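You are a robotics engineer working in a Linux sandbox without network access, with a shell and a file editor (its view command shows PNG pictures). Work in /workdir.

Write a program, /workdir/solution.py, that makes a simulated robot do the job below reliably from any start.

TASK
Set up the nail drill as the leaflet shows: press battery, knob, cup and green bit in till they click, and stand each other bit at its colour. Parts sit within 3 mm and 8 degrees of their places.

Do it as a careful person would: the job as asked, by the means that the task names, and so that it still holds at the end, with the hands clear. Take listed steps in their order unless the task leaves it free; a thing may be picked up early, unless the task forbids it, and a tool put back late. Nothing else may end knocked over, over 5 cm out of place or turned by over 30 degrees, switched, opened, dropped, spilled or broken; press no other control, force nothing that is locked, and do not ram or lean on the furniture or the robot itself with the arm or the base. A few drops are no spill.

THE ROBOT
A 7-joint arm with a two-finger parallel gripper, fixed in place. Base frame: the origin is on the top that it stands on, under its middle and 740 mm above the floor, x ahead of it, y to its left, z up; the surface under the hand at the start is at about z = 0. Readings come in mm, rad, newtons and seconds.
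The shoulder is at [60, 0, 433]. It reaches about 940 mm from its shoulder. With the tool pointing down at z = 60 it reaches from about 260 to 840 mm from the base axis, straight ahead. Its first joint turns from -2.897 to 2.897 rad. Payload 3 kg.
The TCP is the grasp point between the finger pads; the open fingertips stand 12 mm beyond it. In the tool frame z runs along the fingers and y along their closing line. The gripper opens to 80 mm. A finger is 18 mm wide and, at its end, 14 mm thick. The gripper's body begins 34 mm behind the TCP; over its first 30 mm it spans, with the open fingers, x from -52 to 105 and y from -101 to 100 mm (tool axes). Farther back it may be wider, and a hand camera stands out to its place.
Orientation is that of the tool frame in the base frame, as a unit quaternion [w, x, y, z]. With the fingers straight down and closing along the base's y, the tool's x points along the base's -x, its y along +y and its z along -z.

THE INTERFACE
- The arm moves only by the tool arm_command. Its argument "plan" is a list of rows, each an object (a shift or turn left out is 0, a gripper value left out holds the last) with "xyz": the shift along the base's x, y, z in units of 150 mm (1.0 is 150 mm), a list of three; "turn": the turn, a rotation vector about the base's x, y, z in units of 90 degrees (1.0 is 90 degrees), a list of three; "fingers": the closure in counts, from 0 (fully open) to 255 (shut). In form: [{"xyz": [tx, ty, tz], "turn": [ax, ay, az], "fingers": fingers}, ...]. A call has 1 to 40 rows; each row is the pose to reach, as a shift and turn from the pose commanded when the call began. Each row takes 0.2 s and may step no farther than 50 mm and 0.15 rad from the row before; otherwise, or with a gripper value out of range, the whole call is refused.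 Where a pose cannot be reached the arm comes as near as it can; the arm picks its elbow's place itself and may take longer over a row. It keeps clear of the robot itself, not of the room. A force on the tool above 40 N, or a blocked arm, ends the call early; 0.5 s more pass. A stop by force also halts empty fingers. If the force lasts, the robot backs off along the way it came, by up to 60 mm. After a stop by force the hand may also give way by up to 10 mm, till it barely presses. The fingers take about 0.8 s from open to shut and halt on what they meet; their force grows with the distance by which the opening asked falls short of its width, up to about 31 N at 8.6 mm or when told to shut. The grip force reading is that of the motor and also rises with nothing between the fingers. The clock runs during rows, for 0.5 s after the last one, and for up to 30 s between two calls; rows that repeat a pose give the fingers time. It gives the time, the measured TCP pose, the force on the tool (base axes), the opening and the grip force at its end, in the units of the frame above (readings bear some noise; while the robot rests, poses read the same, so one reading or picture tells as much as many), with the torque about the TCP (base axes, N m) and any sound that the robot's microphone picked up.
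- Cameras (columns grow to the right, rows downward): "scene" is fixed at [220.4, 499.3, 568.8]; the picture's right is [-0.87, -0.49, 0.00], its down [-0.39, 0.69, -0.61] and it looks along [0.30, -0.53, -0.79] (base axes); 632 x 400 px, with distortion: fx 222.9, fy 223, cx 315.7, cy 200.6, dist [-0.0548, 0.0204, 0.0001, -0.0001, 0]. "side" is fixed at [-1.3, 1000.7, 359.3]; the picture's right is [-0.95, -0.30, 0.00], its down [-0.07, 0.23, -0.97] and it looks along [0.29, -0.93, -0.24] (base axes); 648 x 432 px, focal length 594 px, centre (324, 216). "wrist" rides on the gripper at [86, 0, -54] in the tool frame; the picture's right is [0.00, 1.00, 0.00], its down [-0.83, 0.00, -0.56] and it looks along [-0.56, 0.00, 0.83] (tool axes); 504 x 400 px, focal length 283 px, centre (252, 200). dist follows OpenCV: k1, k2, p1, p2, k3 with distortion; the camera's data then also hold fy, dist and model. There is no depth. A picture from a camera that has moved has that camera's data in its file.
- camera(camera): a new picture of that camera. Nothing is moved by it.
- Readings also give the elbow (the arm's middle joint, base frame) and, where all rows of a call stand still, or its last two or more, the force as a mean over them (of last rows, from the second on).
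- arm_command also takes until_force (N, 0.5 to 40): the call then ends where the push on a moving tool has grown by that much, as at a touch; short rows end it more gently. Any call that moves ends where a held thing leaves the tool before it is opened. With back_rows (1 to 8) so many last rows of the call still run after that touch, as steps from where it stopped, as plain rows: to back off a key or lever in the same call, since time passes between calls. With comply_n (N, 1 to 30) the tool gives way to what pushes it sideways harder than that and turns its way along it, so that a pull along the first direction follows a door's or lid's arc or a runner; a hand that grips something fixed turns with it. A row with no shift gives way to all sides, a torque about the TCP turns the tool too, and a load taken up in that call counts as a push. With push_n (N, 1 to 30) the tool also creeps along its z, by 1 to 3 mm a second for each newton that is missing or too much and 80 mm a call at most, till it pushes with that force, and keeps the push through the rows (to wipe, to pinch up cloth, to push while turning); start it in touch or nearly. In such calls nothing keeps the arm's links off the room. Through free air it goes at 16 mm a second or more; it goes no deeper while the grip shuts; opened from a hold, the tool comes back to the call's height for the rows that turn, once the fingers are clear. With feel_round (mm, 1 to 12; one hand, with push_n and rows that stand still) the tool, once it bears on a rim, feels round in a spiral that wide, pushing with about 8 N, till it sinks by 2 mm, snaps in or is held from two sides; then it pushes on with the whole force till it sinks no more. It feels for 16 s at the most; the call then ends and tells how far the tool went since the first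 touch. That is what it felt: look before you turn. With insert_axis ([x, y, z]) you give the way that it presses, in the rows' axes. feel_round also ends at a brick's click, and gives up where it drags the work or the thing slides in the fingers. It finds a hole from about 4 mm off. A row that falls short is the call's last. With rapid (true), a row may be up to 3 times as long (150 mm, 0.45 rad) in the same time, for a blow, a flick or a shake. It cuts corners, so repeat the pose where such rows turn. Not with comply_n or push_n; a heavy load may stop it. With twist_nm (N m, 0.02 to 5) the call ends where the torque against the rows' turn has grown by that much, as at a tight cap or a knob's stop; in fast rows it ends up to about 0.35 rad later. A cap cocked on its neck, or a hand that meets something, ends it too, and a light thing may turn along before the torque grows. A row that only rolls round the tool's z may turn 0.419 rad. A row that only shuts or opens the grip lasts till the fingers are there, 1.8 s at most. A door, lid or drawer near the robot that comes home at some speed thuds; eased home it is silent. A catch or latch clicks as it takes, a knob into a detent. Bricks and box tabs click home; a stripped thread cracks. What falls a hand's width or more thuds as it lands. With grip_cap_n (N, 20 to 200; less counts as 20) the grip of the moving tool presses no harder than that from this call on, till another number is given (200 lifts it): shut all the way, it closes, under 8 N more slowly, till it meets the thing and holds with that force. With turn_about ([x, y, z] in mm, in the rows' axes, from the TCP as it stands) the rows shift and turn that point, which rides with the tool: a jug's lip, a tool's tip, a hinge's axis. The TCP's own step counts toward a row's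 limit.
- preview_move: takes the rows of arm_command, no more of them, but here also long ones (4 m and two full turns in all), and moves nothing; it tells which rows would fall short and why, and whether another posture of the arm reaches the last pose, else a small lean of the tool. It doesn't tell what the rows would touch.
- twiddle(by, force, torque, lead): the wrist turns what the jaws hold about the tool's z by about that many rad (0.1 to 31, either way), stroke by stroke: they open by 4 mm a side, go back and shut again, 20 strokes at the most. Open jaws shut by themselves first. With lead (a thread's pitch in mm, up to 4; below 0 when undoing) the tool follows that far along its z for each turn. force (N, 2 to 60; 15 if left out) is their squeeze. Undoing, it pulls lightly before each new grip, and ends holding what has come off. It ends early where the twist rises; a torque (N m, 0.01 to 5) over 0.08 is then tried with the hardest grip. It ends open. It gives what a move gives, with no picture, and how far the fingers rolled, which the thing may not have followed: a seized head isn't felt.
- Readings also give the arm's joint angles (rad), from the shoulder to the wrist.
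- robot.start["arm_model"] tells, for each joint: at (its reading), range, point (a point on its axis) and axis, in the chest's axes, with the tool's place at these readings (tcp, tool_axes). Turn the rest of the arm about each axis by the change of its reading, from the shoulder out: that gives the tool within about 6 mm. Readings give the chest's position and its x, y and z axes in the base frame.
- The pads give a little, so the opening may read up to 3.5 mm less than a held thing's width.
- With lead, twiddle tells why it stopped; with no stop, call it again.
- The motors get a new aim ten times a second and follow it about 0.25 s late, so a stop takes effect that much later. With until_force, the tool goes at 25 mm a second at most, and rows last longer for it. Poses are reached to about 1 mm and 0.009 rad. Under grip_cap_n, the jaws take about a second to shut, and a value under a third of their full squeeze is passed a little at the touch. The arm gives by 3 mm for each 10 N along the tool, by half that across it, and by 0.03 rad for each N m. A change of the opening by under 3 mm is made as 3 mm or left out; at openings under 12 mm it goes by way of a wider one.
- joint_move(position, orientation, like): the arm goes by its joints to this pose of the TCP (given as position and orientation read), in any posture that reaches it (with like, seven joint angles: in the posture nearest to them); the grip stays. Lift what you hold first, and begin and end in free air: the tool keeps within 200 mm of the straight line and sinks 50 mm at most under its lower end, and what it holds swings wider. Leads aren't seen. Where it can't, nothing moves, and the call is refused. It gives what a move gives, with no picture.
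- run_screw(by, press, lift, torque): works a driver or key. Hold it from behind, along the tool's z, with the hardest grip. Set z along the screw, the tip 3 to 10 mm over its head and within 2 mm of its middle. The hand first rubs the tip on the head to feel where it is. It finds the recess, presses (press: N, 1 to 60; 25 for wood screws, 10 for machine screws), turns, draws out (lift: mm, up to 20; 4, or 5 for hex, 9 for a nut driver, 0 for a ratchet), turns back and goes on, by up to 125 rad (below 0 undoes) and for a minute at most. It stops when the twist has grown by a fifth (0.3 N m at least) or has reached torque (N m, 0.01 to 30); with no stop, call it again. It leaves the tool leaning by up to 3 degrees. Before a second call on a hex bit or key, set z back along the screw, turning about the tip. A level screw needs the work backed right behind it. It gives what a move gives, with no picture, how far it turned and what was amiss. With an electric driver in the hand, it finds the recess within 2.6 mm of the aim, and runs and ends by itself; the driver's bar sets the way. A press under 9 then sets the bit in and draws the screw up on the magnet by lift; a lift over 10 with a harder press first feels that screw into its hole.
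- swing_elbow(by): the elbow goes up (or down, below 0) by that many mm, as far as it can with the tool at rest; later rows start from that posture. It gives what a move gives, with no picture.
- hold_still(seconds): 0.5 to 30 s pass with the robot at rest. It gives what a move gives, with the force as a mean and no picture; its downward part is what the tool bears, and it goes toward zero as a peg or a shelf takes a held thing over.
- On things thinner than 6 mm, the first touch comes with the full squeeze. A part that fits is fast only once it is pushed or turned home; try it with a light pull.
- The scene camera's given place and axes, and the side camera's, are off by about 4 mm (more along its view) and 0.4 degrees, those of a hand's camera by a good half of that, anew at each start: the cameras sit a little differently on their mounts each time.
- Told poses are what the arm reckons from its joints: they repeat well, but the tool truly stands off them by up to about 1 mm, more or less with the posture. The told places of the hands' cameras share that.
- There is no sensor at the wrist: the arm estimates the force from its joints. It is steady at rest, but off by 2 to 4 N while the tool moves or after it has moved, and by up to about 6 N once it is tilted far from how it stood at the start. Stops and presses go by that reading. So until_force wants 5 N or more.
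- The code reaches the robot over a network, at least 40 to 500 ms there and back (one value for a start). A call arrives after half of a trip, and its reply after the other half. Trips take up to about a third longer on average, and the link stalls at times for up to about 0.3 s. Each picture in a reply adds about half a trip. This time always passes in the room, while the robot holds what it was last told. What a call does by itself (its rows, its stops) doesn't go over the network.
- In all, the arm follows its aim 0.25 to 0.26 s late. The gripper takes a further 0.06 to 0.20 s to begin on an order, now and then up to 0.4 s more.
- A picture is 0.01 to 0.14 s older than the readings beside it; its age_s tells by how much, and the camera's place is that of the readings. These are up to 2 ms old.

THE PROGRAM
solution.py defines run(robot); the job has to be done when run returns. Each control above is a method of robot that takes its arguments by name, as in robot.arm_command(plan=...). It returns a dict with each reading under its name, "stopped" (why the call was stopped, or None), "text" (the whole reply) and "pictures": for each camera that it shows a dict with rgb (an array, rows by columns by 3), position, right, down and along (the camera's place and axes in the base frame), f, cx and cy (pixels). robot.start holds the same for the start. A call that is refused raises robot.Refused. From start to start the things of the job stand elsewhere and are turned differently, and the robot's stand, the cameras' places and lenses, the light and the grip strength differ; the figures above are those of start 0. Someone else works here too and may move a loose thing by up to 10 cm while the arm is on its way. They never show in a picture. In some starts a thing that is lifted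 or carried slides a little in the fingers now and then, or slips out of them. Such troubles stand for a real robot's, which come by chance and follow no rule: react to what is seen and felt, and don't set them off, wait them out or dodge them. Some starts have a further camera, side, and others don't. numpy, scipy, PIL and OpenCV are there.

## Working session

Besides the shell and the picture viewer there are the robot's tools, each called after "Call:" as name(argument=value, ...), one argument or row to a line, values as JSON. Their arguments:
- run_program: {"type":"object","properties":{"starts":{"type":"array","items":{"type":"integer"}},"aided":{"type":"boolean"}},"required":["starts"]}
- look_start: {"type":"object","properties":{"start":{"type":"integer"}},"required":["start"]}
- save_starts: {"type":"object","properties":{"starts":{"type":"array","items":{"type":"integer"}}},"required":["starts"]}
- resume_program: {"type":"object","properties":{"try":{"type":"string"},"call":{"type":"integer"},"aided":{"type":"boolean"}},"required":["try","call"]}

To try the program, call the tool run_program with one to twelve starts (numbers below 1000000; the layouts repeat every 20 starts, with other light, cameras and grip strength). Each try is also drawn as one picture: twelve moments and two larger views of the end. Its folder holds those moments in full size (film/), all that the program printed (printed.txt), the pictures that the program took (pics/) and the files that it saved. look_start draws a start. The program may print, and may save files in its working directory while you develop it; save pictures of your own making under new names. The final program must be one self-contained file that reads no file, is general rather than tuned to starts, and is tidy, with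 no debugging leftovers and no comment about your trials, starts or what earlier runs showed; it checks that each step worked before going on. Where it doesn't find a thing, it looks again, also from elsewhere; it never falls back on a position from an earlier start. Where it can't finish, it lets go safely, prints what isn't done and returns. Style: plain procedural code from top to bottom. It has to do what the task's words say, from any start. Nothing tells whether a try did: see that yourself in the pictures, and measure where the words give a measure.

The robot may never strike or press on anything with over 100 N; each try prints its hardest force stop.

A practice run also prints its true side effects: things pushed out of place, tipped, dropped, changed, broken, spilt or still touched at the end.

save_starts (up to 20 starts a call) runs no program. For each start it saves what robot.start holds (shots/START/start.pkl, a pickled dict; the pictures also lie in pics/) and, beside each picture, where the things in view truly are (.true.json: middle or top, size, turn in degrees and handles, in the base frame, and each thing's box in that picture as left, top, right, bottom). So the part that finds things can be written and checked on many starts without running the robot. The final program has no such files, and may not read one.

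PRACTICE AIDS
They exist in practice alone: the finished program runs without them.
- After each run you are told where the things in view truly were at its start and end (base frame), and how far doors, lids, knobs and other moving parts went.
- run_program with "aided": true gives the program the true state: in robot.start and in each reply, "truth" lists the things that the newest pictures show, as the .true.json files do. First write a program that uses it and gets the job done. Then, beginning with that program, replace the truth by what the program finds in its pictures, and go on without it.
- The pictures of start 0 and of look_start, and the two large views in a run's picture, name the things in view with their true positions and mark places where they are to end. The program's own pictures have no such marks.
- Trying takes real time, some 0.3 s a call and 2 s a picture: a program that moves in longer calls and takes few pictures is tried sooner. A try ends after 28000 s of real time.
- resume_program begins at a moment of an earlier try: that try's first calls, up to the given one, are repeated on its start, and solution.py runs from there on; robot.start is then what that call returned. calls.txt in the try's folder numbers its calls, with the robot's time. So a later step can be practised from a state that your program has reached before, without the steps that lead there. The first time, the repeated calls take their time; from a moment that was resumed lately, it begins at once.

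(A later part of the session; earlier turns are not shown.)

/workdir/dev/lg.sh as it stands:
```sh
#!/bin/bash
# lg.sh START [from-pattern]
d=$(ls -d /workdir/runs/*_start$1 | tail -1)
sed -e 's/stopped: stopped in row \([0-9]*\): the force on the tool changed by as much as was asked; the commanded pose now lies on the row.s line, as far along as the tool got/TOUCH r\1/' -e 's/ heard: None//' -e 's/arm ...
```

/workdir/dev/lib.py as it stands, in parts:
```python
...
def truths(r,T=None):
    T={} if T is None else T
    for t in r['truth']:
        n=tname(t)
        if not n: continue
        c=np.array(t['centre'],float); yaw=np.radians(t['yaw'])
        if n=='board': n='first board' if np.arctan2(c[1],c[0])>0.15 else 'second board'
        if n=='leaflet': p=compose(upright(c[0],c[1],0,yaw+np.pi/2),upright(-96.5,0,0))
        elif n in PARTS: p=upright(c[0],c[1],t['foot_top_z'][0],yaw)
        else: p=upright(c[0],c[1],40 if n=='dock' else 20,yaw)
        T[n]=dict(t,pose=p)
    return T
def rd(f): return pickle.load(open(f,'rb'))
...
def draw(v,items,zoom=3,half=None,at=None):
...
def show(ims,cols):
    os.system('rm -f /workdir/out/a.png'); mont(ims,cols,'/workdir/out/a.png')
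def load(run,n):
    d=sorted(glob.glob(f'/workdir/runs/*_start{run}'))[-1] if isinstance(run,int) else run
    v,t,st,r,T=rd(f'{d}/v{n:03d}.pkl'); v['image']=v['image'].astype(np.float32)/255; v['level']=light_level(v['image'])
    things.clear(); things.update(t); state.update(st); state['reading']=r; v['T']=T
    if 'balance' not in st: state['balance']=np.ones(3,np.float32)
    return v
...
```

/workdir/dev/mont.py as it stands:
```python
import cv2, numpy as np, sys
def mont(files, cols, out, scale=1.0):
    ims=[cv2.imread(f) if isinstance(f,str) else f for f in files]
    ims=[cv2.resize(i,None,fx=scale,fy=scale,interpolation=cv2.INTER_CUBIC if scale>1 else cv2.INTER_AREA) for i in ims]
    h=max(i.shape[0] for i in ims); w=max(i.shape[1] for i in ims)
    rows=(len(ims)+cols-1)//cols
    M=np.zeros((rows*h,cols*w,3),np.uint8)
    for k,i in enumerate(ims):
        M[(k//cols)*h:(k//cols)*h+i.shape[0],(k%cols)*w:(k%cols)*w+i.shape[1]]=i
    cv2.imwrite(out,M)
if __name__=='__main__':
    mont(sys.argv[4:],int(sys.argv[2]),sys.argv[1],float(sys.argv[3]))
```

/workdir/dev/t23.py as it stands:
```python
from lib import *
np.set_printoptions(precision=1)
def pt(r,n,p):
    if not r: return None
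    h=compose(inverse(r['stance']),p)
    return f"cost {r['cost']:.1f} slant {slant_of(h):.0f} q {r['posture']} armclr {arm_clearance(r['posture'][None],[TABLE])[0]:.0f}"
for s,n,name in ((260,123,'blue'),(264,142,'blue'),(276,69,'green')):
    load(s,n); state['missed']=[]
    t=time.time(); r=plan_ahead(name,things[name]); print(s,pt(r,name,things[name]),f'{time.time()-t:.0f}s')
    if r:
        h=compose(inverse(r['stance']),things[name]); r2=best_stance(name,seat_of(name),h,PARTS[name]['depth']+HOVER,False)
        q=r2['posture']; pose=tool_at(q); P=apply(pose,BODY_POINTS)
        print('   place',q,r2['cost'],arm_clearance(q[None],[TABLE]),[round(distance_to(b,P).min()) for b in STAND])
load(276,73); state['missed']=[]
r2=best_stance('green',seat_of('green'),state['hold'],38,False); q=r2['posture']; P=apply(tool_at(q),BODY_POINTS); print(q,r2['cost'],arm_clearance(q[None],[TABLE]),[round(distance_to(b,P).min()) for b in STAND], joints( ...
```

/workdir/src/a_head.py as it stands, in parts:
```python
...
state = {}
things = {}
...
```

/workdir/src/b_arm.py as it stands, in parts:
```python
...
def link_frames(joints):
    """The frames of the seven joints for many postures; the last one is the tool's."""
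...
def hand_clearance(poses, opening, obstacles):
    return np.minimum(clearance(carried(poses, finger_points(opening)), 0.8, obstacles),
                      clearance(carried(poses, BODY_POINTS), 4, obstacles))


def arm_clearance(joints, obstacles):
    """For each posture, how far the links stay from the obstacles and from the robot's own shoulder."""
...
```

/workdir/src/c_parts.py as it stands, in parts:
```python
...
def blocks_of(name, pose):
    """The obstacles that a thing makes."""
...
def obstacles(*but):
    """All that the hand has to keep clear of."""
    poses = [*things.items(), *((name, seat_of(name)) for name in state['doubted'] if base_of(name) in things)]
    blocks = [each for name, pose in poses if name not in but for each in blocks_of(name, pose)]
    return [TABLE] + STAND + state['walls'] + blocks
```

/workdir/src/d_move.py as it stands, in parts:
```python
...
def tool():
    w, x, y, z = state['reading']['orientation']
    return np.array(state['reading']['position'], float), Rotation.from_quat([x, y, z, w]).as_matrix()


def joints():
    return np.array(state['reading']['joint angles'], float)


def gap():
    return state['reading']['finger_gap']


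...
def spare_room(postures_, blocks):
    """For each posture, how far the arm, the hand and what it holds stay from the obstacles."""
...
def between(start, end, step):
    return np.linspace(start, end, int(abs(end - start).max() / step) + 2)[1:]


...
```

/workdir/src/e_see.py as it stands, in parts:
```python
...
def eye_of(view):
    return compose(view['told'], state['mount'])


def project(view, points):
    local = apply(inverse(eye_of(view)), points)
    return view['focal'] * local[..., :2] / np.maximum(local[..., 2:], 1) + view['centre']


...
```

```bash
cd /workdir && dev/lg.sh 275 "^5[7-9][0-9]s" | grep -v "plan_pick.*False" | cut -c1-180 | head -120
```

```text
570s grasped grip@[0.1 0. 4.5] tip@[-4.1 0. 39.8]
570s measure_hold v81 c323 grip@[0.3 0. 4.7] tip@[-4.5 0.1 39.9] slant -7.7 side -0.1 gap 11.0 err [0.2 0.7 -1.2] tilt 0:0
570s pick black v81 c323 
570s REFUSED joint_move it found no way there; nothing moved
578s REFUSED joint_move it found no way there; nothing moved
582s REFUSED joint_move it found no way there; nothing moved
586s refine dock v82 c334 [316.7 148.8 39.2] err [0.7 -0.2 -0.8] tilt 0:0
586s measure_hold v82 c334 grip@[0.3 0.2 5. ] tip@[-5.6 0.4 40. ] slant -9.5 side -0.3 gap 11.0 err [1.4 -0.5 -1.6] tilt 2:3
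589s refine dock v83 c336 [316.6 148.9 39.1] err [0.6 -0.1 -0.9] tilt 0:0
589s measure_hold v83 c336 grip@[0.5 0.2 5.2] tip@[-3.3 0.1 40.4] slant -6.2 side 0.1 gap 11.0 err [0.4 0.7 -1.9] tilt 3:2
591s refine dock v84 c338 [316.6 149. 39.1] err [0.6 -0. -0.9] tilt 0:0
591s measure_hold v84 c338 grip@[0.6 0.4 5.4] tip@[-4.5 0.7 40.5] slant -8.2 side -0.5 gap 11.0 err [0.7 -0.7 -2. ] tilt 2:5
599s push_in black v84 c343 True left [0.4 0.3 -1. ] F [-1.0, 1.3, 9.8] 
599s offset_from_seat black v85 c344 -0.21580298116936802 err [0.4 -0.5 -0.9] tilt 0:3
605s offset_from_seat black v86 c348 -0.6347461747881624 err [0.4 -0.5 -0.9] tilt 0:2
605s place black v86 c348 cpu5 
605s plan_pick red v86 c348 cost 1.7 slant -0 skew -0 at [346. -61.9 49.4] open 24 q [-0.6 0.4 0.1 2.7 -1.8 0. -1.1] goal [337.8 115.7 21.1]
605s prepare red v86 c348 
616s refine red v87 c353 [348.3 -62.4 4.5] err [0.4 -0.2 -1.1] tilt 2:3
618s refine red v88 c355 [348.5 -62.6 5.7] err [0.8 -0.7 0.2] tilt 2:3
624s pick red RAISED Failed('the dock is not where it was') v 89 call 359
644s survey v95 c374 [50, 15, -20, -55, -90, 85]
660s refine dock v97 c381 [316.5 149.2 39.3] err [0.5 0.2 -0.7] tilt 0:0
660s measure_dock v97 c381 [0.7 -1.1 2.2] err [0.5 0.2 -0.7] tilt 0:0
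660s take_stock v97 c381 cpu10 
660s plan_pick blue v97 c381 cost 6.1 slant 15 skew -0 at [200. -54.4 41.7] open 26 q [-0.4 0.5 0.4 2.8 2.3 -0.3 0.8] goal [306.1 111.2 21.3]
660s prepare blue v97 c381 
671s refine blue v98 c386 [198.5 -53.7 5.1] err [-0.7 1.2 -0.9] tilt 0:0
673s refine blue v99 c388 [198.1 -54.3 4.8] err [-1. 0.6 -1.2] tilt 0:0
675s refine blue v100 c390 [198.4 -54.3 4.9] err [-0.7 0.6 -1.1] tilt 0:0
678s call 393 TOUCH r8 F [-0.2, 1.6, 1.2] at [199.6, -54.4, 58.0] gap 4.9
680s pick blue RAISED Failed('the hand was held up on its way') v 100 call 393
680s measure_hold v101 c394 grip@[-1. 1.3 12.8] tip@[-7.4 4.5 45. ] slant -11.1 side -5.5 gap 4.9 err [-5.7 -2.5 12.9] tilt 27:3
680s SLID from grasped grip@[0.1 0. 3.7] tip@[8.8 0. 35.5]
685s place blue RAISED Failed('the blue slipped out of the fingers') v 101 call 395
706s survey v107 c410 [50, 15, -20, -55, -90, 85]
721s inspect blue v109 c415 (True, 'err [-0.1 0.5 -0.9] tilt 4:5')
721s take_stock v109 c415 cpu12 
721s plan_pick yellow v109 c415 cost 1.6 slant -0 skew -0 at [302.7 -140.7 45.5] open 24 q [-0.1 0.4 -0.1 2.8 1.5 0.1 0. ] goal [274.5 106.3 21.3]
721s prepare yellow v109 c415 
738s pick yellow RAISED Failed('the red is not where it was') v 110 call 422
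752s survey v116 c435 [50, 15, -20, -55, -90, 85]
770s inspect red v118 c443 cpu5 (True, 'err [0.3 0.1 -1.2] tilt 0:0')
770s take_stock v118 c443 cpu7 
770s plan_pick red v118 c443 cost 1.8 slant -0 skew -0 at [342.3 -72. 49.3] open 24 q [0.1 0.4 -0. 2.8 1.5 0. -1.2] goal [337.7 116. 21.3]
770s prepare red v118 c443 
784s pick red RAISED Failed('the yellow is not where it was') v 119 call 450
799s survey v125 c463 [50, 15, -20, -55, -90, 85]
817s inspect yellow v127 c471 cpu5 (True, 'err [0.8 0.1 -0.9] tilt 5:6')
817s take_stock v127 c471 cpu8 
817s plan_pick yellow v127 c471 cost 1.9 slant 0 skew -0 at [292.4 -149.6 45.3] open 24 q [-0.5 0.5 -0.4 2.6 -1.9 -0.3 -1.4] goal [274.5 106.3 21.3]
817s prepare yellow v127 c471 
827s refine yellow v128 c475 [292.7 -145.4 4.3] err [0.7 0.1 -1.1] tilt 6:6
830s refine yellow v129 c477 [292.4 -144.9 4. ] err [0.5 0.4 -1.4] tilt 7:6
831s refine yellow v130 c479 [292.3 -145. 4.2] err [0.5 0.3 -1.2] tilt 7:6
836s call 483 stopped: stopped in row 7: the held thing left the tool; the commanded pose is now the measured one F [-1.1, 0.8, -0.3] at [291.6, -153.7, 108.7] gap 0.0
839s pick yellow RAISED Failed('the yellow slipped out of the fingers') v 130 call 483
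860s survey v136 c499 [50, 15, -20, -55, -90, 85]
883s inspect yellow v138 c507 cpu5 (True, 'err [0.2 0.1 -1. ] tilt 0:0')
883s take_stock v138 c507 cpu13 
883s plan_pick red v138 c507 cost 2.3 slant -8 skew 0 at [342.7 -71.6 49.2] open 24 q [-0.7 0.3 0.3 2.8 -1.2 0.2 0. ] goal [337.7 116. 21.3]
883s prepare red v138 c507 
895s refine red v139 c512 [342.6 -71.5 4.4] err [0.6 0.3 -1.1] tilt 1:0
897s refine red v140 c514 [342.6 -71.2 3.8] err [0.7 0.6 -1.7] tilt 1:0
899s refine red v141 c516 [342.8 -71.3 4. ] err [0.7 0.4 -1.5] tilt 1:0
907s grasped grip@[-0.1 0. 4.1] tip@[-5.6 0. 44.7]
907s measure_hold v142 c521 grip@[-0. -0.4 4. ] tip@[-5.3 -0.1 44.7] slant -7.3 side -0.4 gap 9.0 err [0.2 0.1 -0.7] tilt 1:1
907s pick red v142 c521 
916s refine dock v143 c526 [316.7 149.2 39.3] err [0.7 0.2 -0.7] tilt 0:0
916s measure_hold v143 c526 grip@[0.3 -0.4 4.5] tip@[-4.7 -0.4 45.2] slant -7.0 side 0.0 gap 9.0 err [-0.3 0.2 -1.6] tilt 0:0
919s refine dock v144 c528 [316.7 149.2 39.1] err [0.7 0.2 -0.9] tilt 0:0
919s measure_hold v144 c528 grip@[0.4 -0.8 4.7] tip@[-4.5 -0.9 45.4] slant -6.9 side 0.1 gap 9.0 err [-0.1 0.1 -1.2] tilt 0:0
921s refine dock v145 c530 [316.7 149.2 39.2] err [0.7 0.2 -0.8] tilt 0:0
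921s measure_hold v145 c530 grip@[0.1 -0.5 4.3] tip@[-5. -0.7 45. ] slant -7.2 side 0.1 gap 9.0 err [-0.1 -0.2 -1.7] tilt 0:0
924s call 533 TOUCH r15 F [-0.4, -0.1, 2.6] at [337.3, 115.1, 66.4] gap 9.0
930s push_in red v145 c535 True left [-0.1 -0.2 -0. ] F [-0.2, -0.5, 8.7] 
930s offset_from_seat red v146 c536 -0.2546240794462058 err [-0.1 1. -0.3] tilt 0:0
935s offset_from_seat red v147 c540 0.5219278486240064 err [-0.1 1. -1.3] tilt 0:0
935s place red v147 c540 cpu5 
935s plan_pick blue v147 c540 cost 8.7 slant 8 skew 0 at [196.4 -56.7 36. ] open 26 q [-0.3 0.5 0.2 2.8 2.4 -0.1 0.7] goal [306.3 111.2 21.2]
935s prepare blue v147 c540 
956s refine blue v148 c550 [192.1 -60.5 -0.6] err [8. -0.2 -0.6] tilt 5:5
958s refine blue RAISED Failed('the blue is not where it was') v 149 call 552
962s pick blue RAISED Failed('the blue is not where it was') v 149 call 554
980s survey v155 c568 [50, 15, -20, -55, -90, 85]
994s inspect blue v157 c574 cpu5 (True, 'err [0.2 -0.2 -1. ] tilt 4:5')
994s take_stock v157 c574 cpu9 
994s plan_pick yellow v157 c574 cost 1.9 slant -0 skew 0 at [293.2 -145.8 45.2] open 24 q [0.1 0.4 -0.3 2.8 1.7 0.1 1.2] goal [274.6 106.4 21.2]
994s prepare yellow v157 c574 
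1005s refine yellow RAISED Failed('the yellow is not where it was') v 158 call 579
1007s pick yellow RAISED Failed('the yellow is not where it was') v 158 call 581
1025s survey v164 c595 [50, 15, -20, -55, -90, 85]
1040s inspect yellow v166 c603 cpu4 (True, 'err [0.3 0.7 -0.8] tilt 3:5')
1040s take_stock v166 c603 cpu8 
1040s plan_pick blue v166 c603 cost 10.3 slant 15 skew 0 at [188.3 -60.3 35.8] open 26 q [-0.5 0.6 0.3 2.7 2.4 -0.3 0.7] goal [306.3 111.2 21.2]
1040s prepare blue v166 c603 
1052s refine blue v167 c608 [184.2 -59.6 -1. ] err [0.1 0.2 -1.1] tilt 4:5
1054s refine blue v168 c610 [184.4 -60. -0.9] err [0.3 -0. -1. ] tilt 4:5
1056s refine blue v169 c612 [184.5 -60. -0.8] err [0.4 -0.1 -0.9] tilt 5:5
1057s call 614 TOUCH r8 F [1.4, 1.6, 3.0] at [188.8, -60.4, 35.0] gap 24.9
1060s call 616 stopped: stopped in row 3: the force on the tool passed its limit at 40 N (the readings are from after the stop); the commanded pose is now the measured one F [12.1,
1062s call 617 TOUCH r8 F [0.1, 0.9, -1.8] at [188.0, -60.4, 56.1] gap 10.1
1065s pick blue RAISED Failed('the hand was held up on its way') v 169 call 617
1066s call 619 TOUCH r1 F [0.5, -5.5, -4.9] at [188.3, -60.5, 59.8] gap 11.0
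1087s inspect blue v171 c629 cpu5 (True, 'err [0. -0.5 -0.2] tilt 2:2')
1087s put_down v171 c629 cpu5 
1087s plan_pick blue v171 c629 cpu4 cost 13.0 slant 15 skew -0 at [189.6 -64.6 36.6] open 26 q [-0.3 0.6 0.2 2.7 2.6 -0.3 0.4] goal [306.3 111.2 21.2]
1087s prepare blue v171 c629 cpu4 
1103s refine blue v172 c635 [187.5 -63.5 -0.3] err [0.3 0.3 -0.3] tilt 2:2
1105s refine blue v173 c637 [187. -64. -0.8] err [-0.2 0.1 -0.8] tilt 2:2
1107s refine blue v174 c639 [187. -64.1 -0.7] err [-0.2 -0. -0.8] tilt 2:2
1109s call 641 TOUCH r9 F [0.6, 1.2, 1.3] at [189.8, -63.9, 34.4] gap 26.1
1114s call 644 TOUCH r3 F [-6.9, 9.4, 11.0] at [188.9, -63.7, 39.5] gap 11.0
1115s pick blue RAISED Failed('the hand was held up on its way') v 174 call 644
1115s measure_hold v175 c645 grip@[1.2 -0.3 7. ] tip@[5.5 0.2 39.8] slant 7.5 side -0.9 gap 11.0 err [0.4 -0.3 -0.4] tilt 10:2
1115s SLID from grasped grip@[0.6 0. 3. ] tip@[9.2 0. 34.9]
1120s joint_move call 647 stopped: the held thing left the tool; the commanded pose is now the measured one F [-1.2, -0.8, 1.5] at [266.3, -68.3, 113.6] gap 0.0
1121s place blue RAISED Failed('the blue slipped out of the fingers') v 175 call 647
1140s survey v181 c661 cpu4 [50, 15, -20, -55, -90, 85]
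1155s refine dock v183 c667 [316.8 148.6 39.3] err [0.8 0.6 -0.7] tilt 0:0
```

```bash
cd /workdir/dev && sed -i "s#d=sorted(glob.glob(f'/workdir/runs/\*_start{run}'))\[-1\] if isinstance(run,int) else run#d=os.path.dirname(sorted(glob.glob(f'/workdir/runs/*_start{run}/v001.pkl'))[-1]) if isinstance(run,int) else run#" lib.py && python t23.py; cat > t24.py <<'E'
from lib import *
np.set_printoptions(precision=1)
ims=[]
for n in (89,98,100,101,109,149,157,167,169,174):
    v=load(275,n); T=v['T']
    print(n,{k:(np.round(T[k]['centre']).tolist(),T[k]['tilt'],T[k]['yaw']) for k in ('board','blue','yellow','handpiece') if k in T})
    ims.append(draw(v,[],1))
show(ims,4)
E
python t24.py
```

```text
260 cost 11.3 slant 30 q [-0.1  0.7  0.1  2.5  2.7 -0.5  0.2] armclr 40 2s
   place [ 0.6  0.5 -0.   2.4  0.1  0.7 -3.1] 2.8128231865128828 [40.] [181, 446, 261, 252, 251, 284]
264 cost 16.2 slant -45 q [-0.8  0.5  0.3  2.8 -0.4  0.7  0.2] armclr 40 1s
   place [-0.7  0.7  0.8  2.7  2.2  0.4 -0.5] 5.964789265078958 [40.] [57, 317, 98, 86, 64, 167]
276 cost 5.7 slant 45 q [-1.   0.5 -0.   2.5 -0.2  0.9 -3.2] armclr 40 4s
   place [ 0.6 -0.1 -0.   2.9  0.   1.1 -3.1] 1.6395479258108772 [40.] [132, 287, 201, 111, 93, 94]
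[ 1.8 -0.6 -1.4  2.9 -0.6  1.2 -2.7] 5.615450369524619 [14.] [130, 261, 196, 92, 83, 83] [-1.2  0.4  0.   2.6  0.1  0.8 -3.1] [40.]
89 {'board': ([249.0, 348.0, 10.0], 0, -80.0), 'blue': ([199.0, -55.0, 30.0], 0, -9.0), 'yellow': ([302.0, -140.0, 28.0], 3, 86.0), 'handpiece': ([369.0, 179.0, 99.0], 0, 91.0)}
98 {'board': ([249.0, 348.0, 10.0], 0, -80.0), 'blue': ([199.0, -55.0, 30.0], 0, -9.0), 'yellow': ([302.0, -140.0, 28.0], 3, 86.0), 'handpiece': ([369.0, 179.0, 99.0], 0, 91.0)}
100 {'board': ([249.0, 348.0, 10.0], 0, -80.0), 'blue': ([199.0, -55.0, 30.0], 0, -9.0), 'yellow': ([302.0, -140.0, 28.0], 3, 86.0), 'handpiece': ([369.0, 179.0, 99.0], 0, 91.0)}
101 {'board': ([249.0, 348.0, 10.0], 0, -80.0), 'blue': ([197.0, -54.0, 25.0], 3, -13.0), 'yellow': ([296.0, -145.0, 28.0], 6, 68.0), 'handpiece': ([369.0, 179.0, 99.0], 0, 91.0)}
109 {'board': ([249.0, 348.0, 10.0], 0, -80.0), 'blue': ([195.0, -57.0, 24.0], 5, -7.0), 'yellow': ([292.0, -148.0, 28.0], 6, 73.0), 'handpiece': ([369.0, 179.0, 99.0], 0, 91.0)}
149 {'board': ([249.0, 348.0, 10.0], 0, -80.0), 'blue': ([186.0, -60.0, 24.0], 5, -6.0), 'yellow': ([292.0, -150.0, 28.0], 5, 42.0), 'handpiece': ([369.0, 179.0, 99.0], 0, 91.0)}
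157 {'board': ([249.0, 348.0, 10.0], 0, -80.0), 'blue': ([186.0, -60.0, 24.0], 5, -6.0), 'yellow': ([292.0, -150.0, 28.0], 5, 42.0), 'handpiece': ([369.0, 179.0, 99.0], 0, 91.0)}
167 {'board': ([249.0, 348.0, 10.0], 0, -80.0), 'blue': ([186.0, -60.0, 24.0], 5, -6.0), 'yellow': ([292.0, -150.0, 28.0], 5, 42.0), 'handpiece': ([369.0, 163.0, 105.0], 14, 100.0)}
169 {'board': ([249.0, 348.0, 10.0], 0, -80.0), 'blue': ([186.0, -60.0, 24.0], 5, -6.0), 'yellow': ([292.0, -150.0, 28.0], 5, 42.0), 'handpiece': ([369.0, 163.0, 105.0], 14, 100.0)}
174 {'board': ([249.0, 348.0, 10.0], 0, -80.0), 'blue': ([188.0, -64.0, 24.0], 2, -1.0), 'yellow': ([299.0, -144.0, 28.0], 6, 40.0), 'handpiece': ([369.0, 163.0, 105.0], 14, 100.0)}
```

View /workdir/out/a.png

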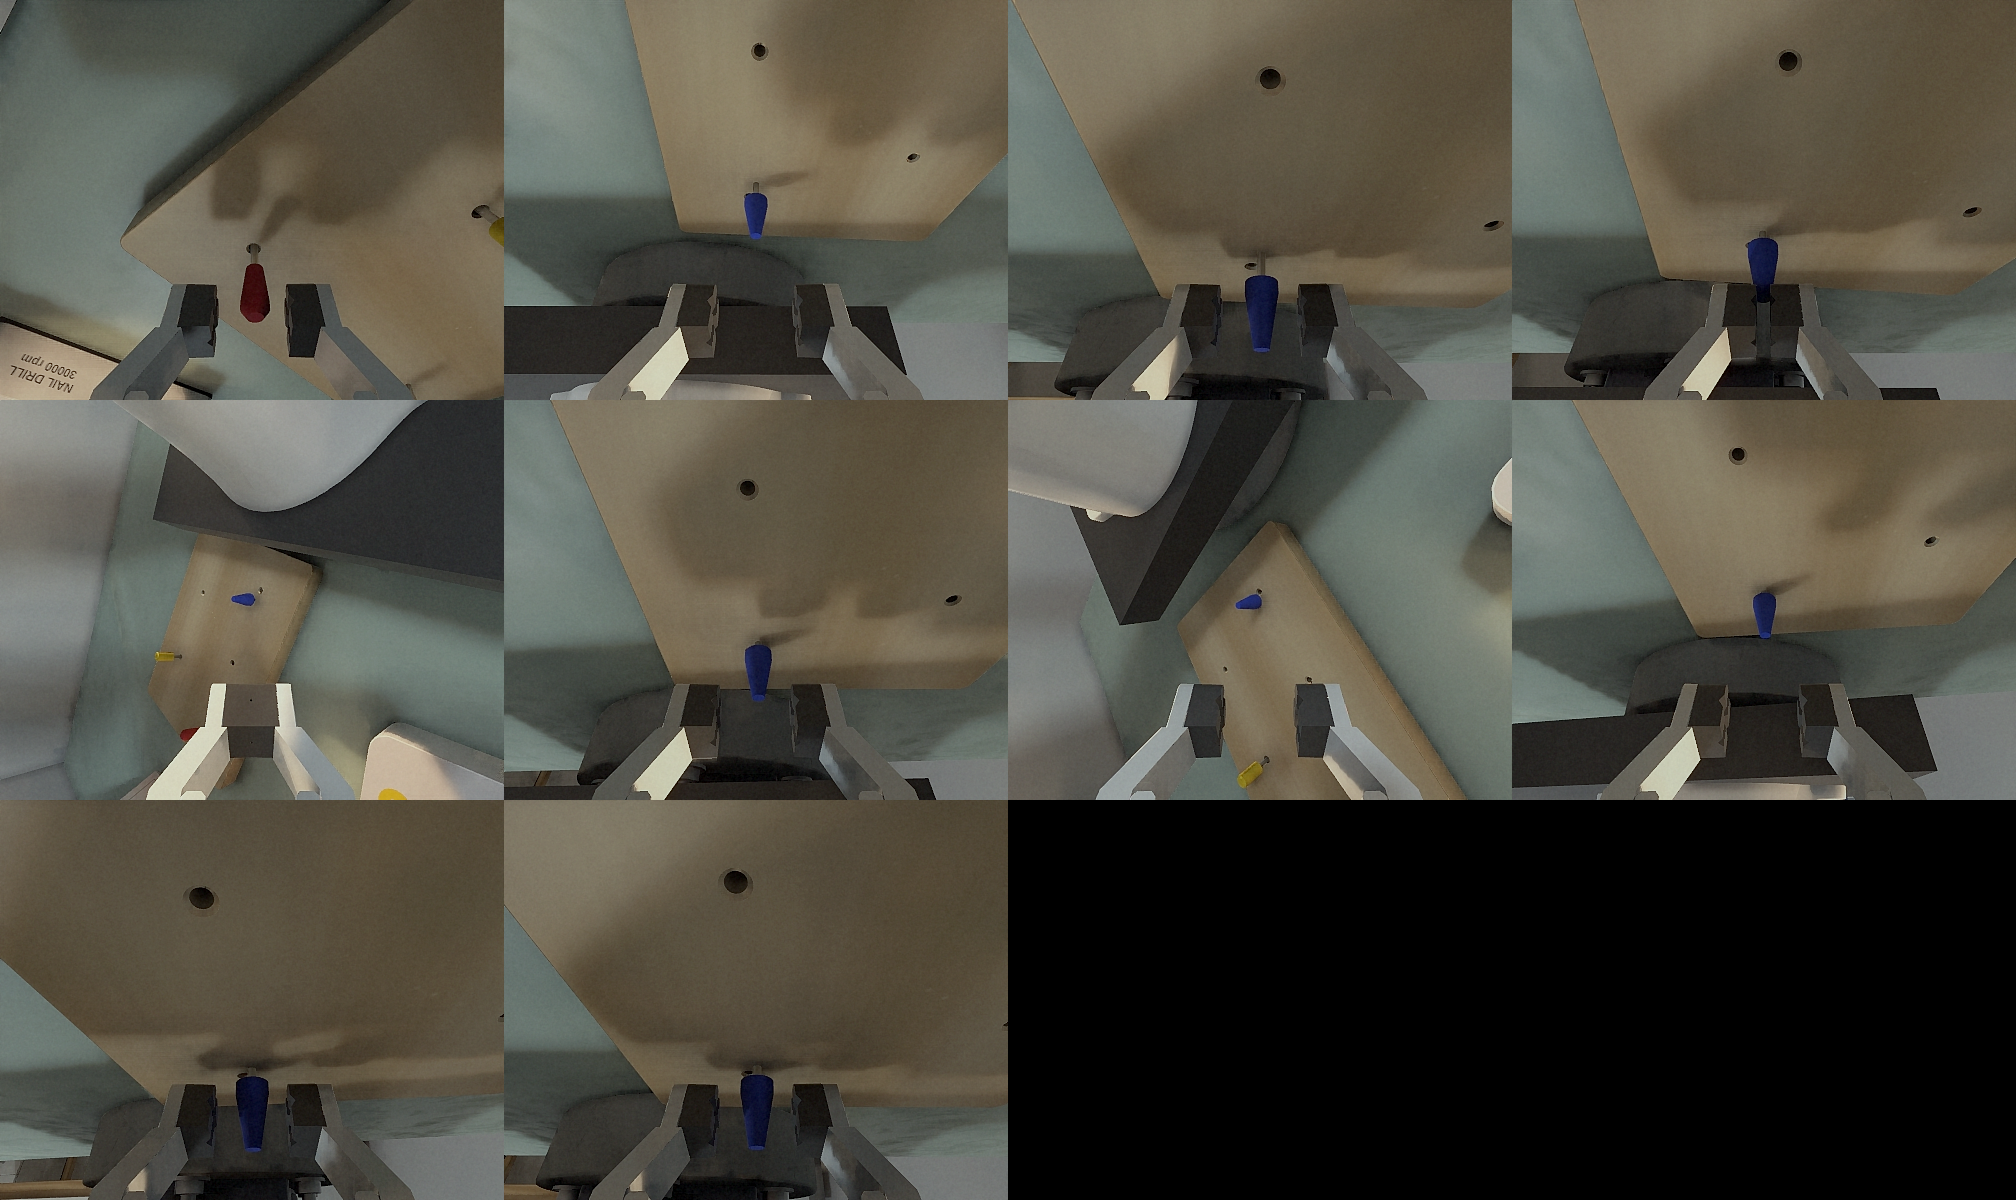

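View /workdir/runs/022_start275/film.png

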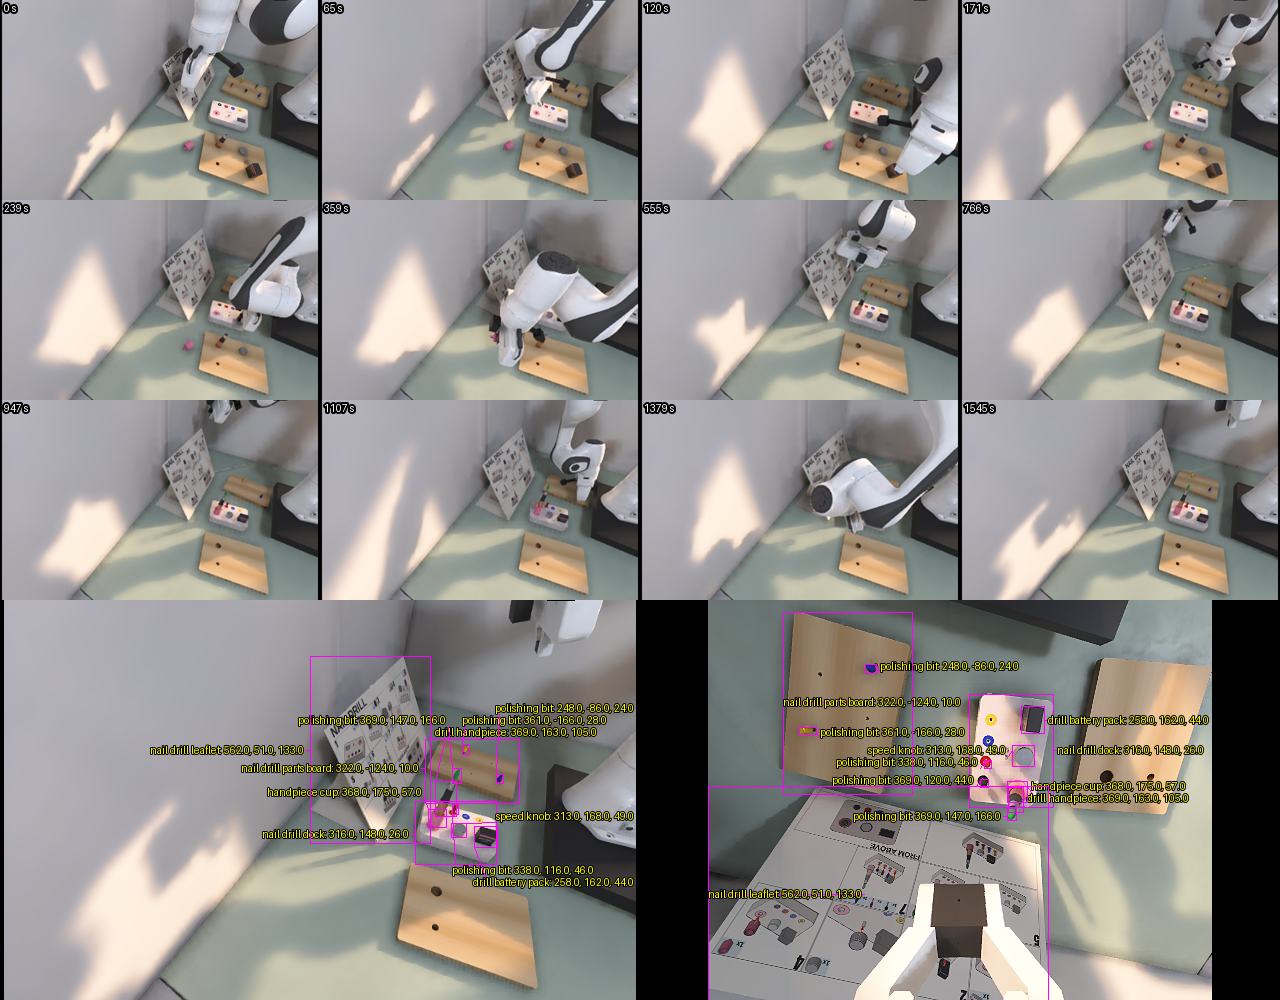

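```bash
cd /workdir/dev && cat > t24.py <<'E'
from lib import *
np.set_printoptions(precision=1)
last=None
for n in range(1,186):
    v,t,st,r,T=rd(f'/workdir/runs/022_start275/v{n:03d}.pkl')
    row={k:(np.round(T[k]['centre']).astype(int).tolist(),T[k]['tilt']) for k in ('blue','yellow','red','green','handpiece') if k in T}
    if row!=last: print(n,f"{r['time_s']:.0f}s",row)
    last=row
ims=[]
for n in range(1,99):
    v=load(275,n)
    if 'blue' in things:
        u=project(v,things['blue'][0]+15*Z); d=np.linalg.norm(eye_of(v)[0]-things['blue'][0])
        if 10<u[0]<494 and 10<u[1]<390 and d<260:
            im=draw(v,[],4,40,things['blue'][0]+15*Z); cv2.putText(im,str(n),(4,20),0,.7,(0,0,255),2); ims.append(im)
show(ims[:18],6)
E
python t24.py | cut -c1-220
```

```text
1 3s {'blue': ([199, -55, 30], 0), 'yellow': ([302, -140, 28], 3), 'red': ([347, -62, 29], 3), 'green': ([217, -133, 30], 0), 'handpiece': ([315, 324, 59], 0)}
64 466s {'blue': ([199, -55, 30], 0), 'yellow': ([302, -140, 28], 3), 'red': ([347, -62, 29], 3), 'green': ([217, -133, 30], 0), 'handpiece': ([318, 327, 122], 1)}
65 471s {'blue': ([199, -55, 30], 0), 'yellow': ([302, -140, 28], 3), 'red': ([347, -62, 29], 3), 'green': ([217, -133, 30], 0), 'handpiece': ([367, 179, 149], 0)}
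66 474s {'blue': ([199, -55, 30], 0), 'yellow': ([302, -140, 28], 3), 'red': ([347, -62, 29], 3), 'green': ([217, -133, 30], 0), 'handpiece': ([368, 179, 137], 1)}
67 478s {'blue': ([199, -55, 30], 0), 'yellow': ([302, -140, 28], 3), 'red': ([347, -62, 29], 3), 'green': ([217, -133, 30], 0), 'handpiece': ([369, 179, 131], 1)}
68 488s {'blue': ([199, -55, 30], 0), 'yellow': ([302, -140, 28], 3), 'red': ([347, -62, 29], 3), 'green': ([217, -133, 30], 0), 'handpiece': ([368, 179, 99], 1)}
69 494s {'blue': ([199, -55, 30], 0), 'yellow': ([302, -140, 28], 3), 'red': ([347, -62, 29], 3), 'green': ([217, -133, 30], 0), 'handpiece': ([368, 179, 99], 0)}
73 516s {'blue': ([199, -55, 30], 0), 'yellow': ([302, -140, 28], 3), 'red': ([347, -62, 29], 3), 'green': ([221, -136, 92], 1), 'handpiece': ([368, 179, 99], 0)}
74 526s {'blue': ([199, -55, 30], 0), 'yellow': ([302, -140, 28], 3), 'red': ([347, -62, 29], 3), 'green': ([369, 180, 201], 1), 'handpiece': ([368, 179, 99], 0)}
75 529s {'blue': ([199, -55, 30], 0), 'yellow': ([302, -140, 28], 3), 'red': ([347, -62, 29], 3), 'green': ([369, 180, 189], 1), 'handpiece': ([368, 179, 99], 0)}
76 530s {'blue': ([199, -55, 30], 0), 'yellow': ([302, -140, 28], 3), 'red': ([347, -62, 29], 3), 'green': ([369, 180, 184], 0), 'handpiece': ([368, 179, 99], 0)}
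77 547s {'blue': ([199, -55, 30], 0), 'yellow': ([302, -140, 28], 3), 'red': ([347, -62, 29], 3), 'green': ([369, 180, 163], 0), 'handpiece': ([369, 179, 99], 0)}
101 680s {'blue': ([197, -54, 25], 3), 'yellow': ([296, -145, 28], 6), 'red': ([344, -72, 29], 6), 'green': ([369, 180, 163], 0), 'handpiece': ([369, 179, 99], 0)}
102 695s {'blue': ([195, -57, 24], 3), 'yellow': ([292, -148, 28], 6), 'red': ([343, -73, 29], 5), 'green': ([369, 180, 163], 0), 'handpiece': ([369, 179, 99], 0)}
106 704s {'blue': ([194, -57, 24], 3), 'yellow': ([292, -148, 28], 6), 'red': ([343, -73, 29], 6), 'green': ([369, 180, 163], 0), 'handpiece': ([369, 179, 99], 0)}
107 706s {'blue': ([193, -57, 24], 3), 'yellow': ([292, -148, 28], 6), 'red': ([343, -74, 29], 5), 'green': ([369, 180, 163], 0), 'handpiece': ([369, 179, 99], 0)}
108 718s {'blue': ([195, -57, 24], 5), 'yellow': ([292, -148, 28], 6), 'red': ([342, -72, 29], 0), 'green': ([369, 180, 163], 0), 'handpiece': ([369, 179, 99], 0)}
131 850s {'blue': ([193, -56, 24], 6), 'yellow': ([293, -146, 28], 0), 'red': ([342, -72, 29], 0), 'green': ([369, 180, 163], 0), 'handpiece': ([369, 179, 99], 0)}
142 907s {'blue': ([192, -57, 24], 6), 'yellow': ([293, -146, 28], 0), 'red': ([346, -69, 91], 1), 'green': ([369, 180, 163], 0), 'handpiece': ([369, 179, 99], 0)}
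143 916s {'blue': ([189, -58, 24], 6), 'yellow': ([292, -147, 28], 0), 'red': ([338, 116, 86], 0), 'green': ([369, 180, 163], 0), 'handpiece': ([369, 179, 99], 0)}
144 919s {'blue': ([188, -59, 25], 6), 'yellow': ([292, -147, 28], 0), 'red': ([338, 116, 74], 0), 'green': ([369, 180, 163], 0), 'handpiece': ([369, 179, 99], 0)}
145 921s {'blue': ([186, -60, 25], 5), 'yellow': ([292, -149, 28], 2), 'red': ([338, 116, 68], 0), 'green': ([369, 180, 163], 0), 'handpiece': ([369, 179, 99], 0)}
146 930s {'blue': ([186, -60, 24], 5), 'yellow': ([292, -150, 28], 5), 'red': ([338, 115, 45], 0), 'green': ([369, 179, 163], 0), 'handpiece': ([369, 179, 99], 0)}
147 935s {'blue': ([186, -60, 24], 5), 'yellow': ([292, -150, 28], 5), 'red': ([338, 115, 46], 0), 'green': ([369, 179, 163], 0), 'handpiece': ([369, 179, 99], 0)}
165 1033s {'blue': ([186, -60, 24], 5), 'yellow': ([292, -150, 28], 5), 'red': ([338, 116, 46], 0), 'green': ([369, 146, 166], 15), 'handpiece': ([369, 162, 104], 15)}
166 1040s {'blue': ([186, -60, 24], 5), 'yellow': ([292, -150, 28], 5), 'red': ([338, 116, 46], 0), 'green': ([369, 147, 166], 14), 'handpiece': ([369, 163, 105], 14)}
170 1081s {'blue': ([188, -64, 24], 2), 'yellow': ([299, -144, 28], 6), 'red': ([338, 116, 46], 0), 'green': ([369, 147, 166], 14), 'handpiece': ([369, 163, 105], 14)}
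175 1115s {'blue': ([186, -63, 24], 2), 'yellow': ([296, -148, 29], 8), 'red': ([338, 116, 46], 0), 'green': ([369, 147, 166], 14), 'handpiece': ([369, 163, 105], 14)}
176 1130s {'blue': ([249, -86, 24], 1), 'yellow': ([361, -166, 28], 6), 'red': ([338, 116, 46], 0), 'green': ([369, 147, 166], 14), 'handpiece': ([369, 163, 105], 14)}
179 1136s {'blue': ([249, -86, 24], 2), 'yellow': ([361, -165, 28], 5), 'red': ([338, 116, 46], 0), 'green': ([369, 147, 166], 14), 'handpiece': ([369, 163, 105], 14)}
180 1138s {'blue': ([249, -86, 24], 2), 'yellow': ([361, -166, 28], 6), 'red': ([338, 116, 46], 0), 'green': ([369, 147, 166], 14), 'handpiece': ([369, 163, 105], 14)}
181 1140s {'blue': ([248, -86, 24], 1), 'yellow': ([361, -166, 28], 6), 'red': ([338, 116, 46], 0), 'green': ([369, 147, 166], 14), 'handpiece': ([369, 163, 105], 14)}
```

```bash
cd /workdir/dev && cat > t24.py <<'E'
from lib import *
ims=[]
for n in (98,99,100,101,108,109,148,156,157,167,169,171):
    v=load(275,n); c=np.array(v['T']['blue']['centre'],float)
    im=draw(v,[],4,48,c-6*Z); cv2.putText(im,str(n),(4,20),0,.7,(0,0,255),2); ims.append(im)
show(ims,4)
v=load(275,100); print(things['first board'][0],things['second board'][0]); print(v['T']['blue'])
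E
python t24.py
```

```text
[265.2  -96.74  19.8 ] [249.66 348.03  19.92]
{'name': 'polishing bit', 'centre': [199.0, -55.0, 30.0], 'size': [12.0, 12.0, 48.0], 'yaw': -9.0, 'tilt': 0, 'foot_top_z': [6.0, 54.0]}
```

View /workdir/out/a.png

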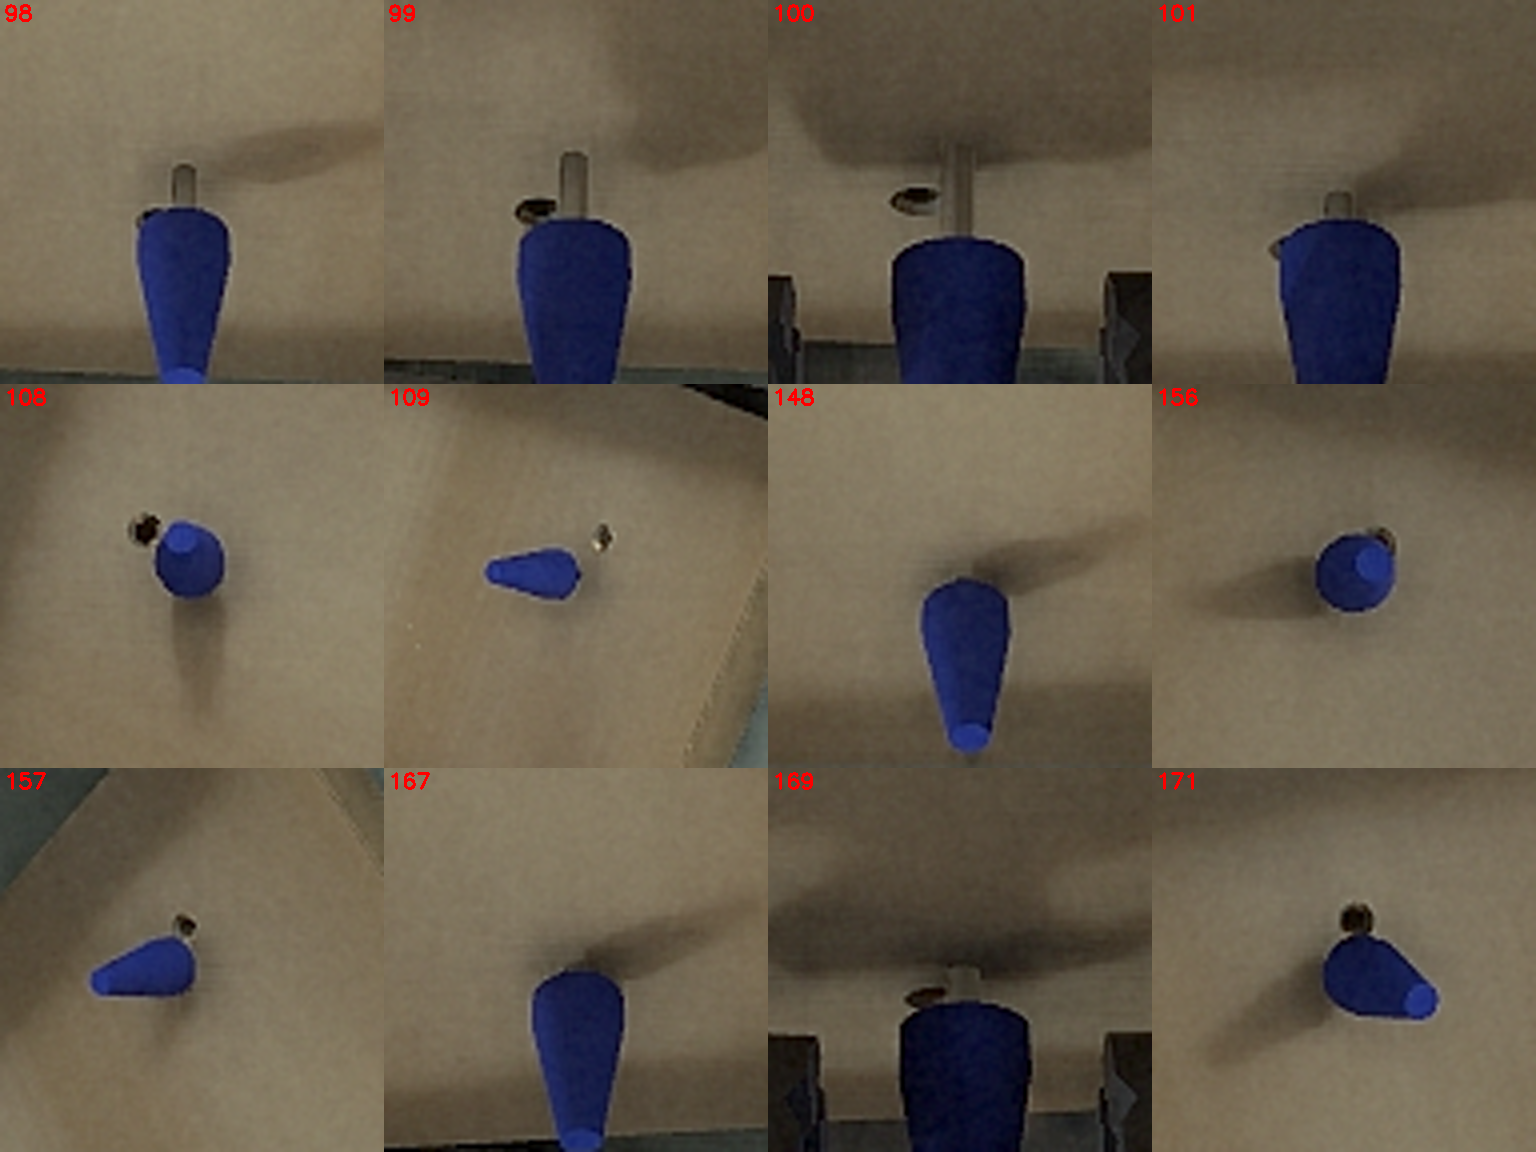

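```bash
cd /workdir/dev && grep -n "^10[0-4][0-9]s" ../runs/022_start275/log.txt | cut -c1-200 | head -20; awk '$2>1018 && $2<1042' ../runs/022_start275/calls.txt; cat > t24.py <<'E'
from lib import *
Q={}
for n in (162,163,164,165,166):
    v=load(275,n); Q[n]=joints(); print(n,joints(),tool()[0],list(things))
v=load(275,165); state['missed']=[]
for a,b in ((163,164),(164,165),(165,166)):
    path=between(Q[a],Q[b],0.03)
    tower=[b_ for n in ('green','handpiece') for b_ in blocks_of(n,things[n])]
    fr=link_frames(path)[6]
    print(a,b,'hand',hand_clearance(fr,gap(),tower).min(),'arm',arm_clearance(path,tower).min(),'all',spare_room(path,obstacles()).min(),'lowest',fr[0][:,2].min())
E
python t24.py
```

```text
227:1005s refine yellow RAISED Failed('the yellow is not where it was') v 158 call 579
228:1007s pick yellow RAISED Failed('the yellow is not where it was') v 158 call 581
229:1025s survey  v164 c595 cpu2 [50, 15, -20, -55, -90, 85]
230:1040s inspect yellow v166 c603 cpu4 (True, 'err [ 0.3  0.7 -0.8] tilt 3:5')
231:1040s take_stock  v166 c603 cpu8 
232:1040s plan_pick blue v166 c603 cpu3 cost 10.3 slant 15 skew 0 at [188.3 -60.3  35.8] open 26 q [-0.5  0.6  0.3  2.7  2.4 -0.3  0.7] goal [306.3 111.2  21.2]
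233:1040s prepare blue v166 c603 cpu3 
583 1018.7 s joint_move
584 1018.9 s camera
585 1020.3 s joint_move
586 1020.4 s camera
587 1022.5 s joint_move
588 1022.6 s camera
589 1024.6 s joint_move
590 1024.7 s camera
591 1031.7 s joint_move
592 1032.7 s joint_move
593 1032.8 s camera
594 1035.7 s joint_move
595 1037.6 s joint_move
596 1039.5 s joint_move
597 1040.4 s joint_move
598 1040.5 s camera
162 [ 0.12 -0.41  0.01  2.48  0.    1.36 -0.01] [407.9  41.9 418.3] ['leaflet', 'first board', 'second board', 'battery', 'knob', 'cup', 'handpiece', 'green', 'black', 'dock', 'red', 'blue']
163 [ 0.83 -0.43  0.02  2.56  0.01  1.37 -0.01] [272.8 242.8 397.4] ['leaflet', 'first board', 'second board', 'battery', 'knob', 'cup', 'handpiece', 'green', 'black', 'dock', 'red', 'blue']
164 [ 1.49 -0.46 -0.02  2.56 -0.01  1.31  0.01] [ 95.7 334.3 405.6] ['leaflet', 'first board', 'second board', 'battery', 'knob', 'cup', 'handpiece', 'green', 'black', 'dock', 'red', 'blue']
165 [ 0.12  0.4  -0.46  2.78  0.98  0.32 -0.04] [ 302.4 -156.9   98.2] ['leaflet', 'first board', 'second board', 'battery', 'knob', 'cup', 'handpiece', 'green', 'black', 'dock', 'red', 'blue', 'yellow']
166 [-0.47  0.32 -0.15  2.78  1.28  0.41  1.43] [ 288.8 -177.9  104.7] ['leaflet', 'first board', 'second board', 'battery', 'knob', 'cup', 'handpiece', 'green', 'black', 'dock', 'red', 'blue', 'yellow']
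163 164 hand 40.0 arm 40.0 all 40.0 lowest 398.0584097465555
164 165 hand 3.651452110343791 arm 40.0 all 3.651452110343791 lowest 98.53706984712568
165 166 hand 40.0 arm 40.0 all 39.440181346000024 lowest 97.67914967795542
```

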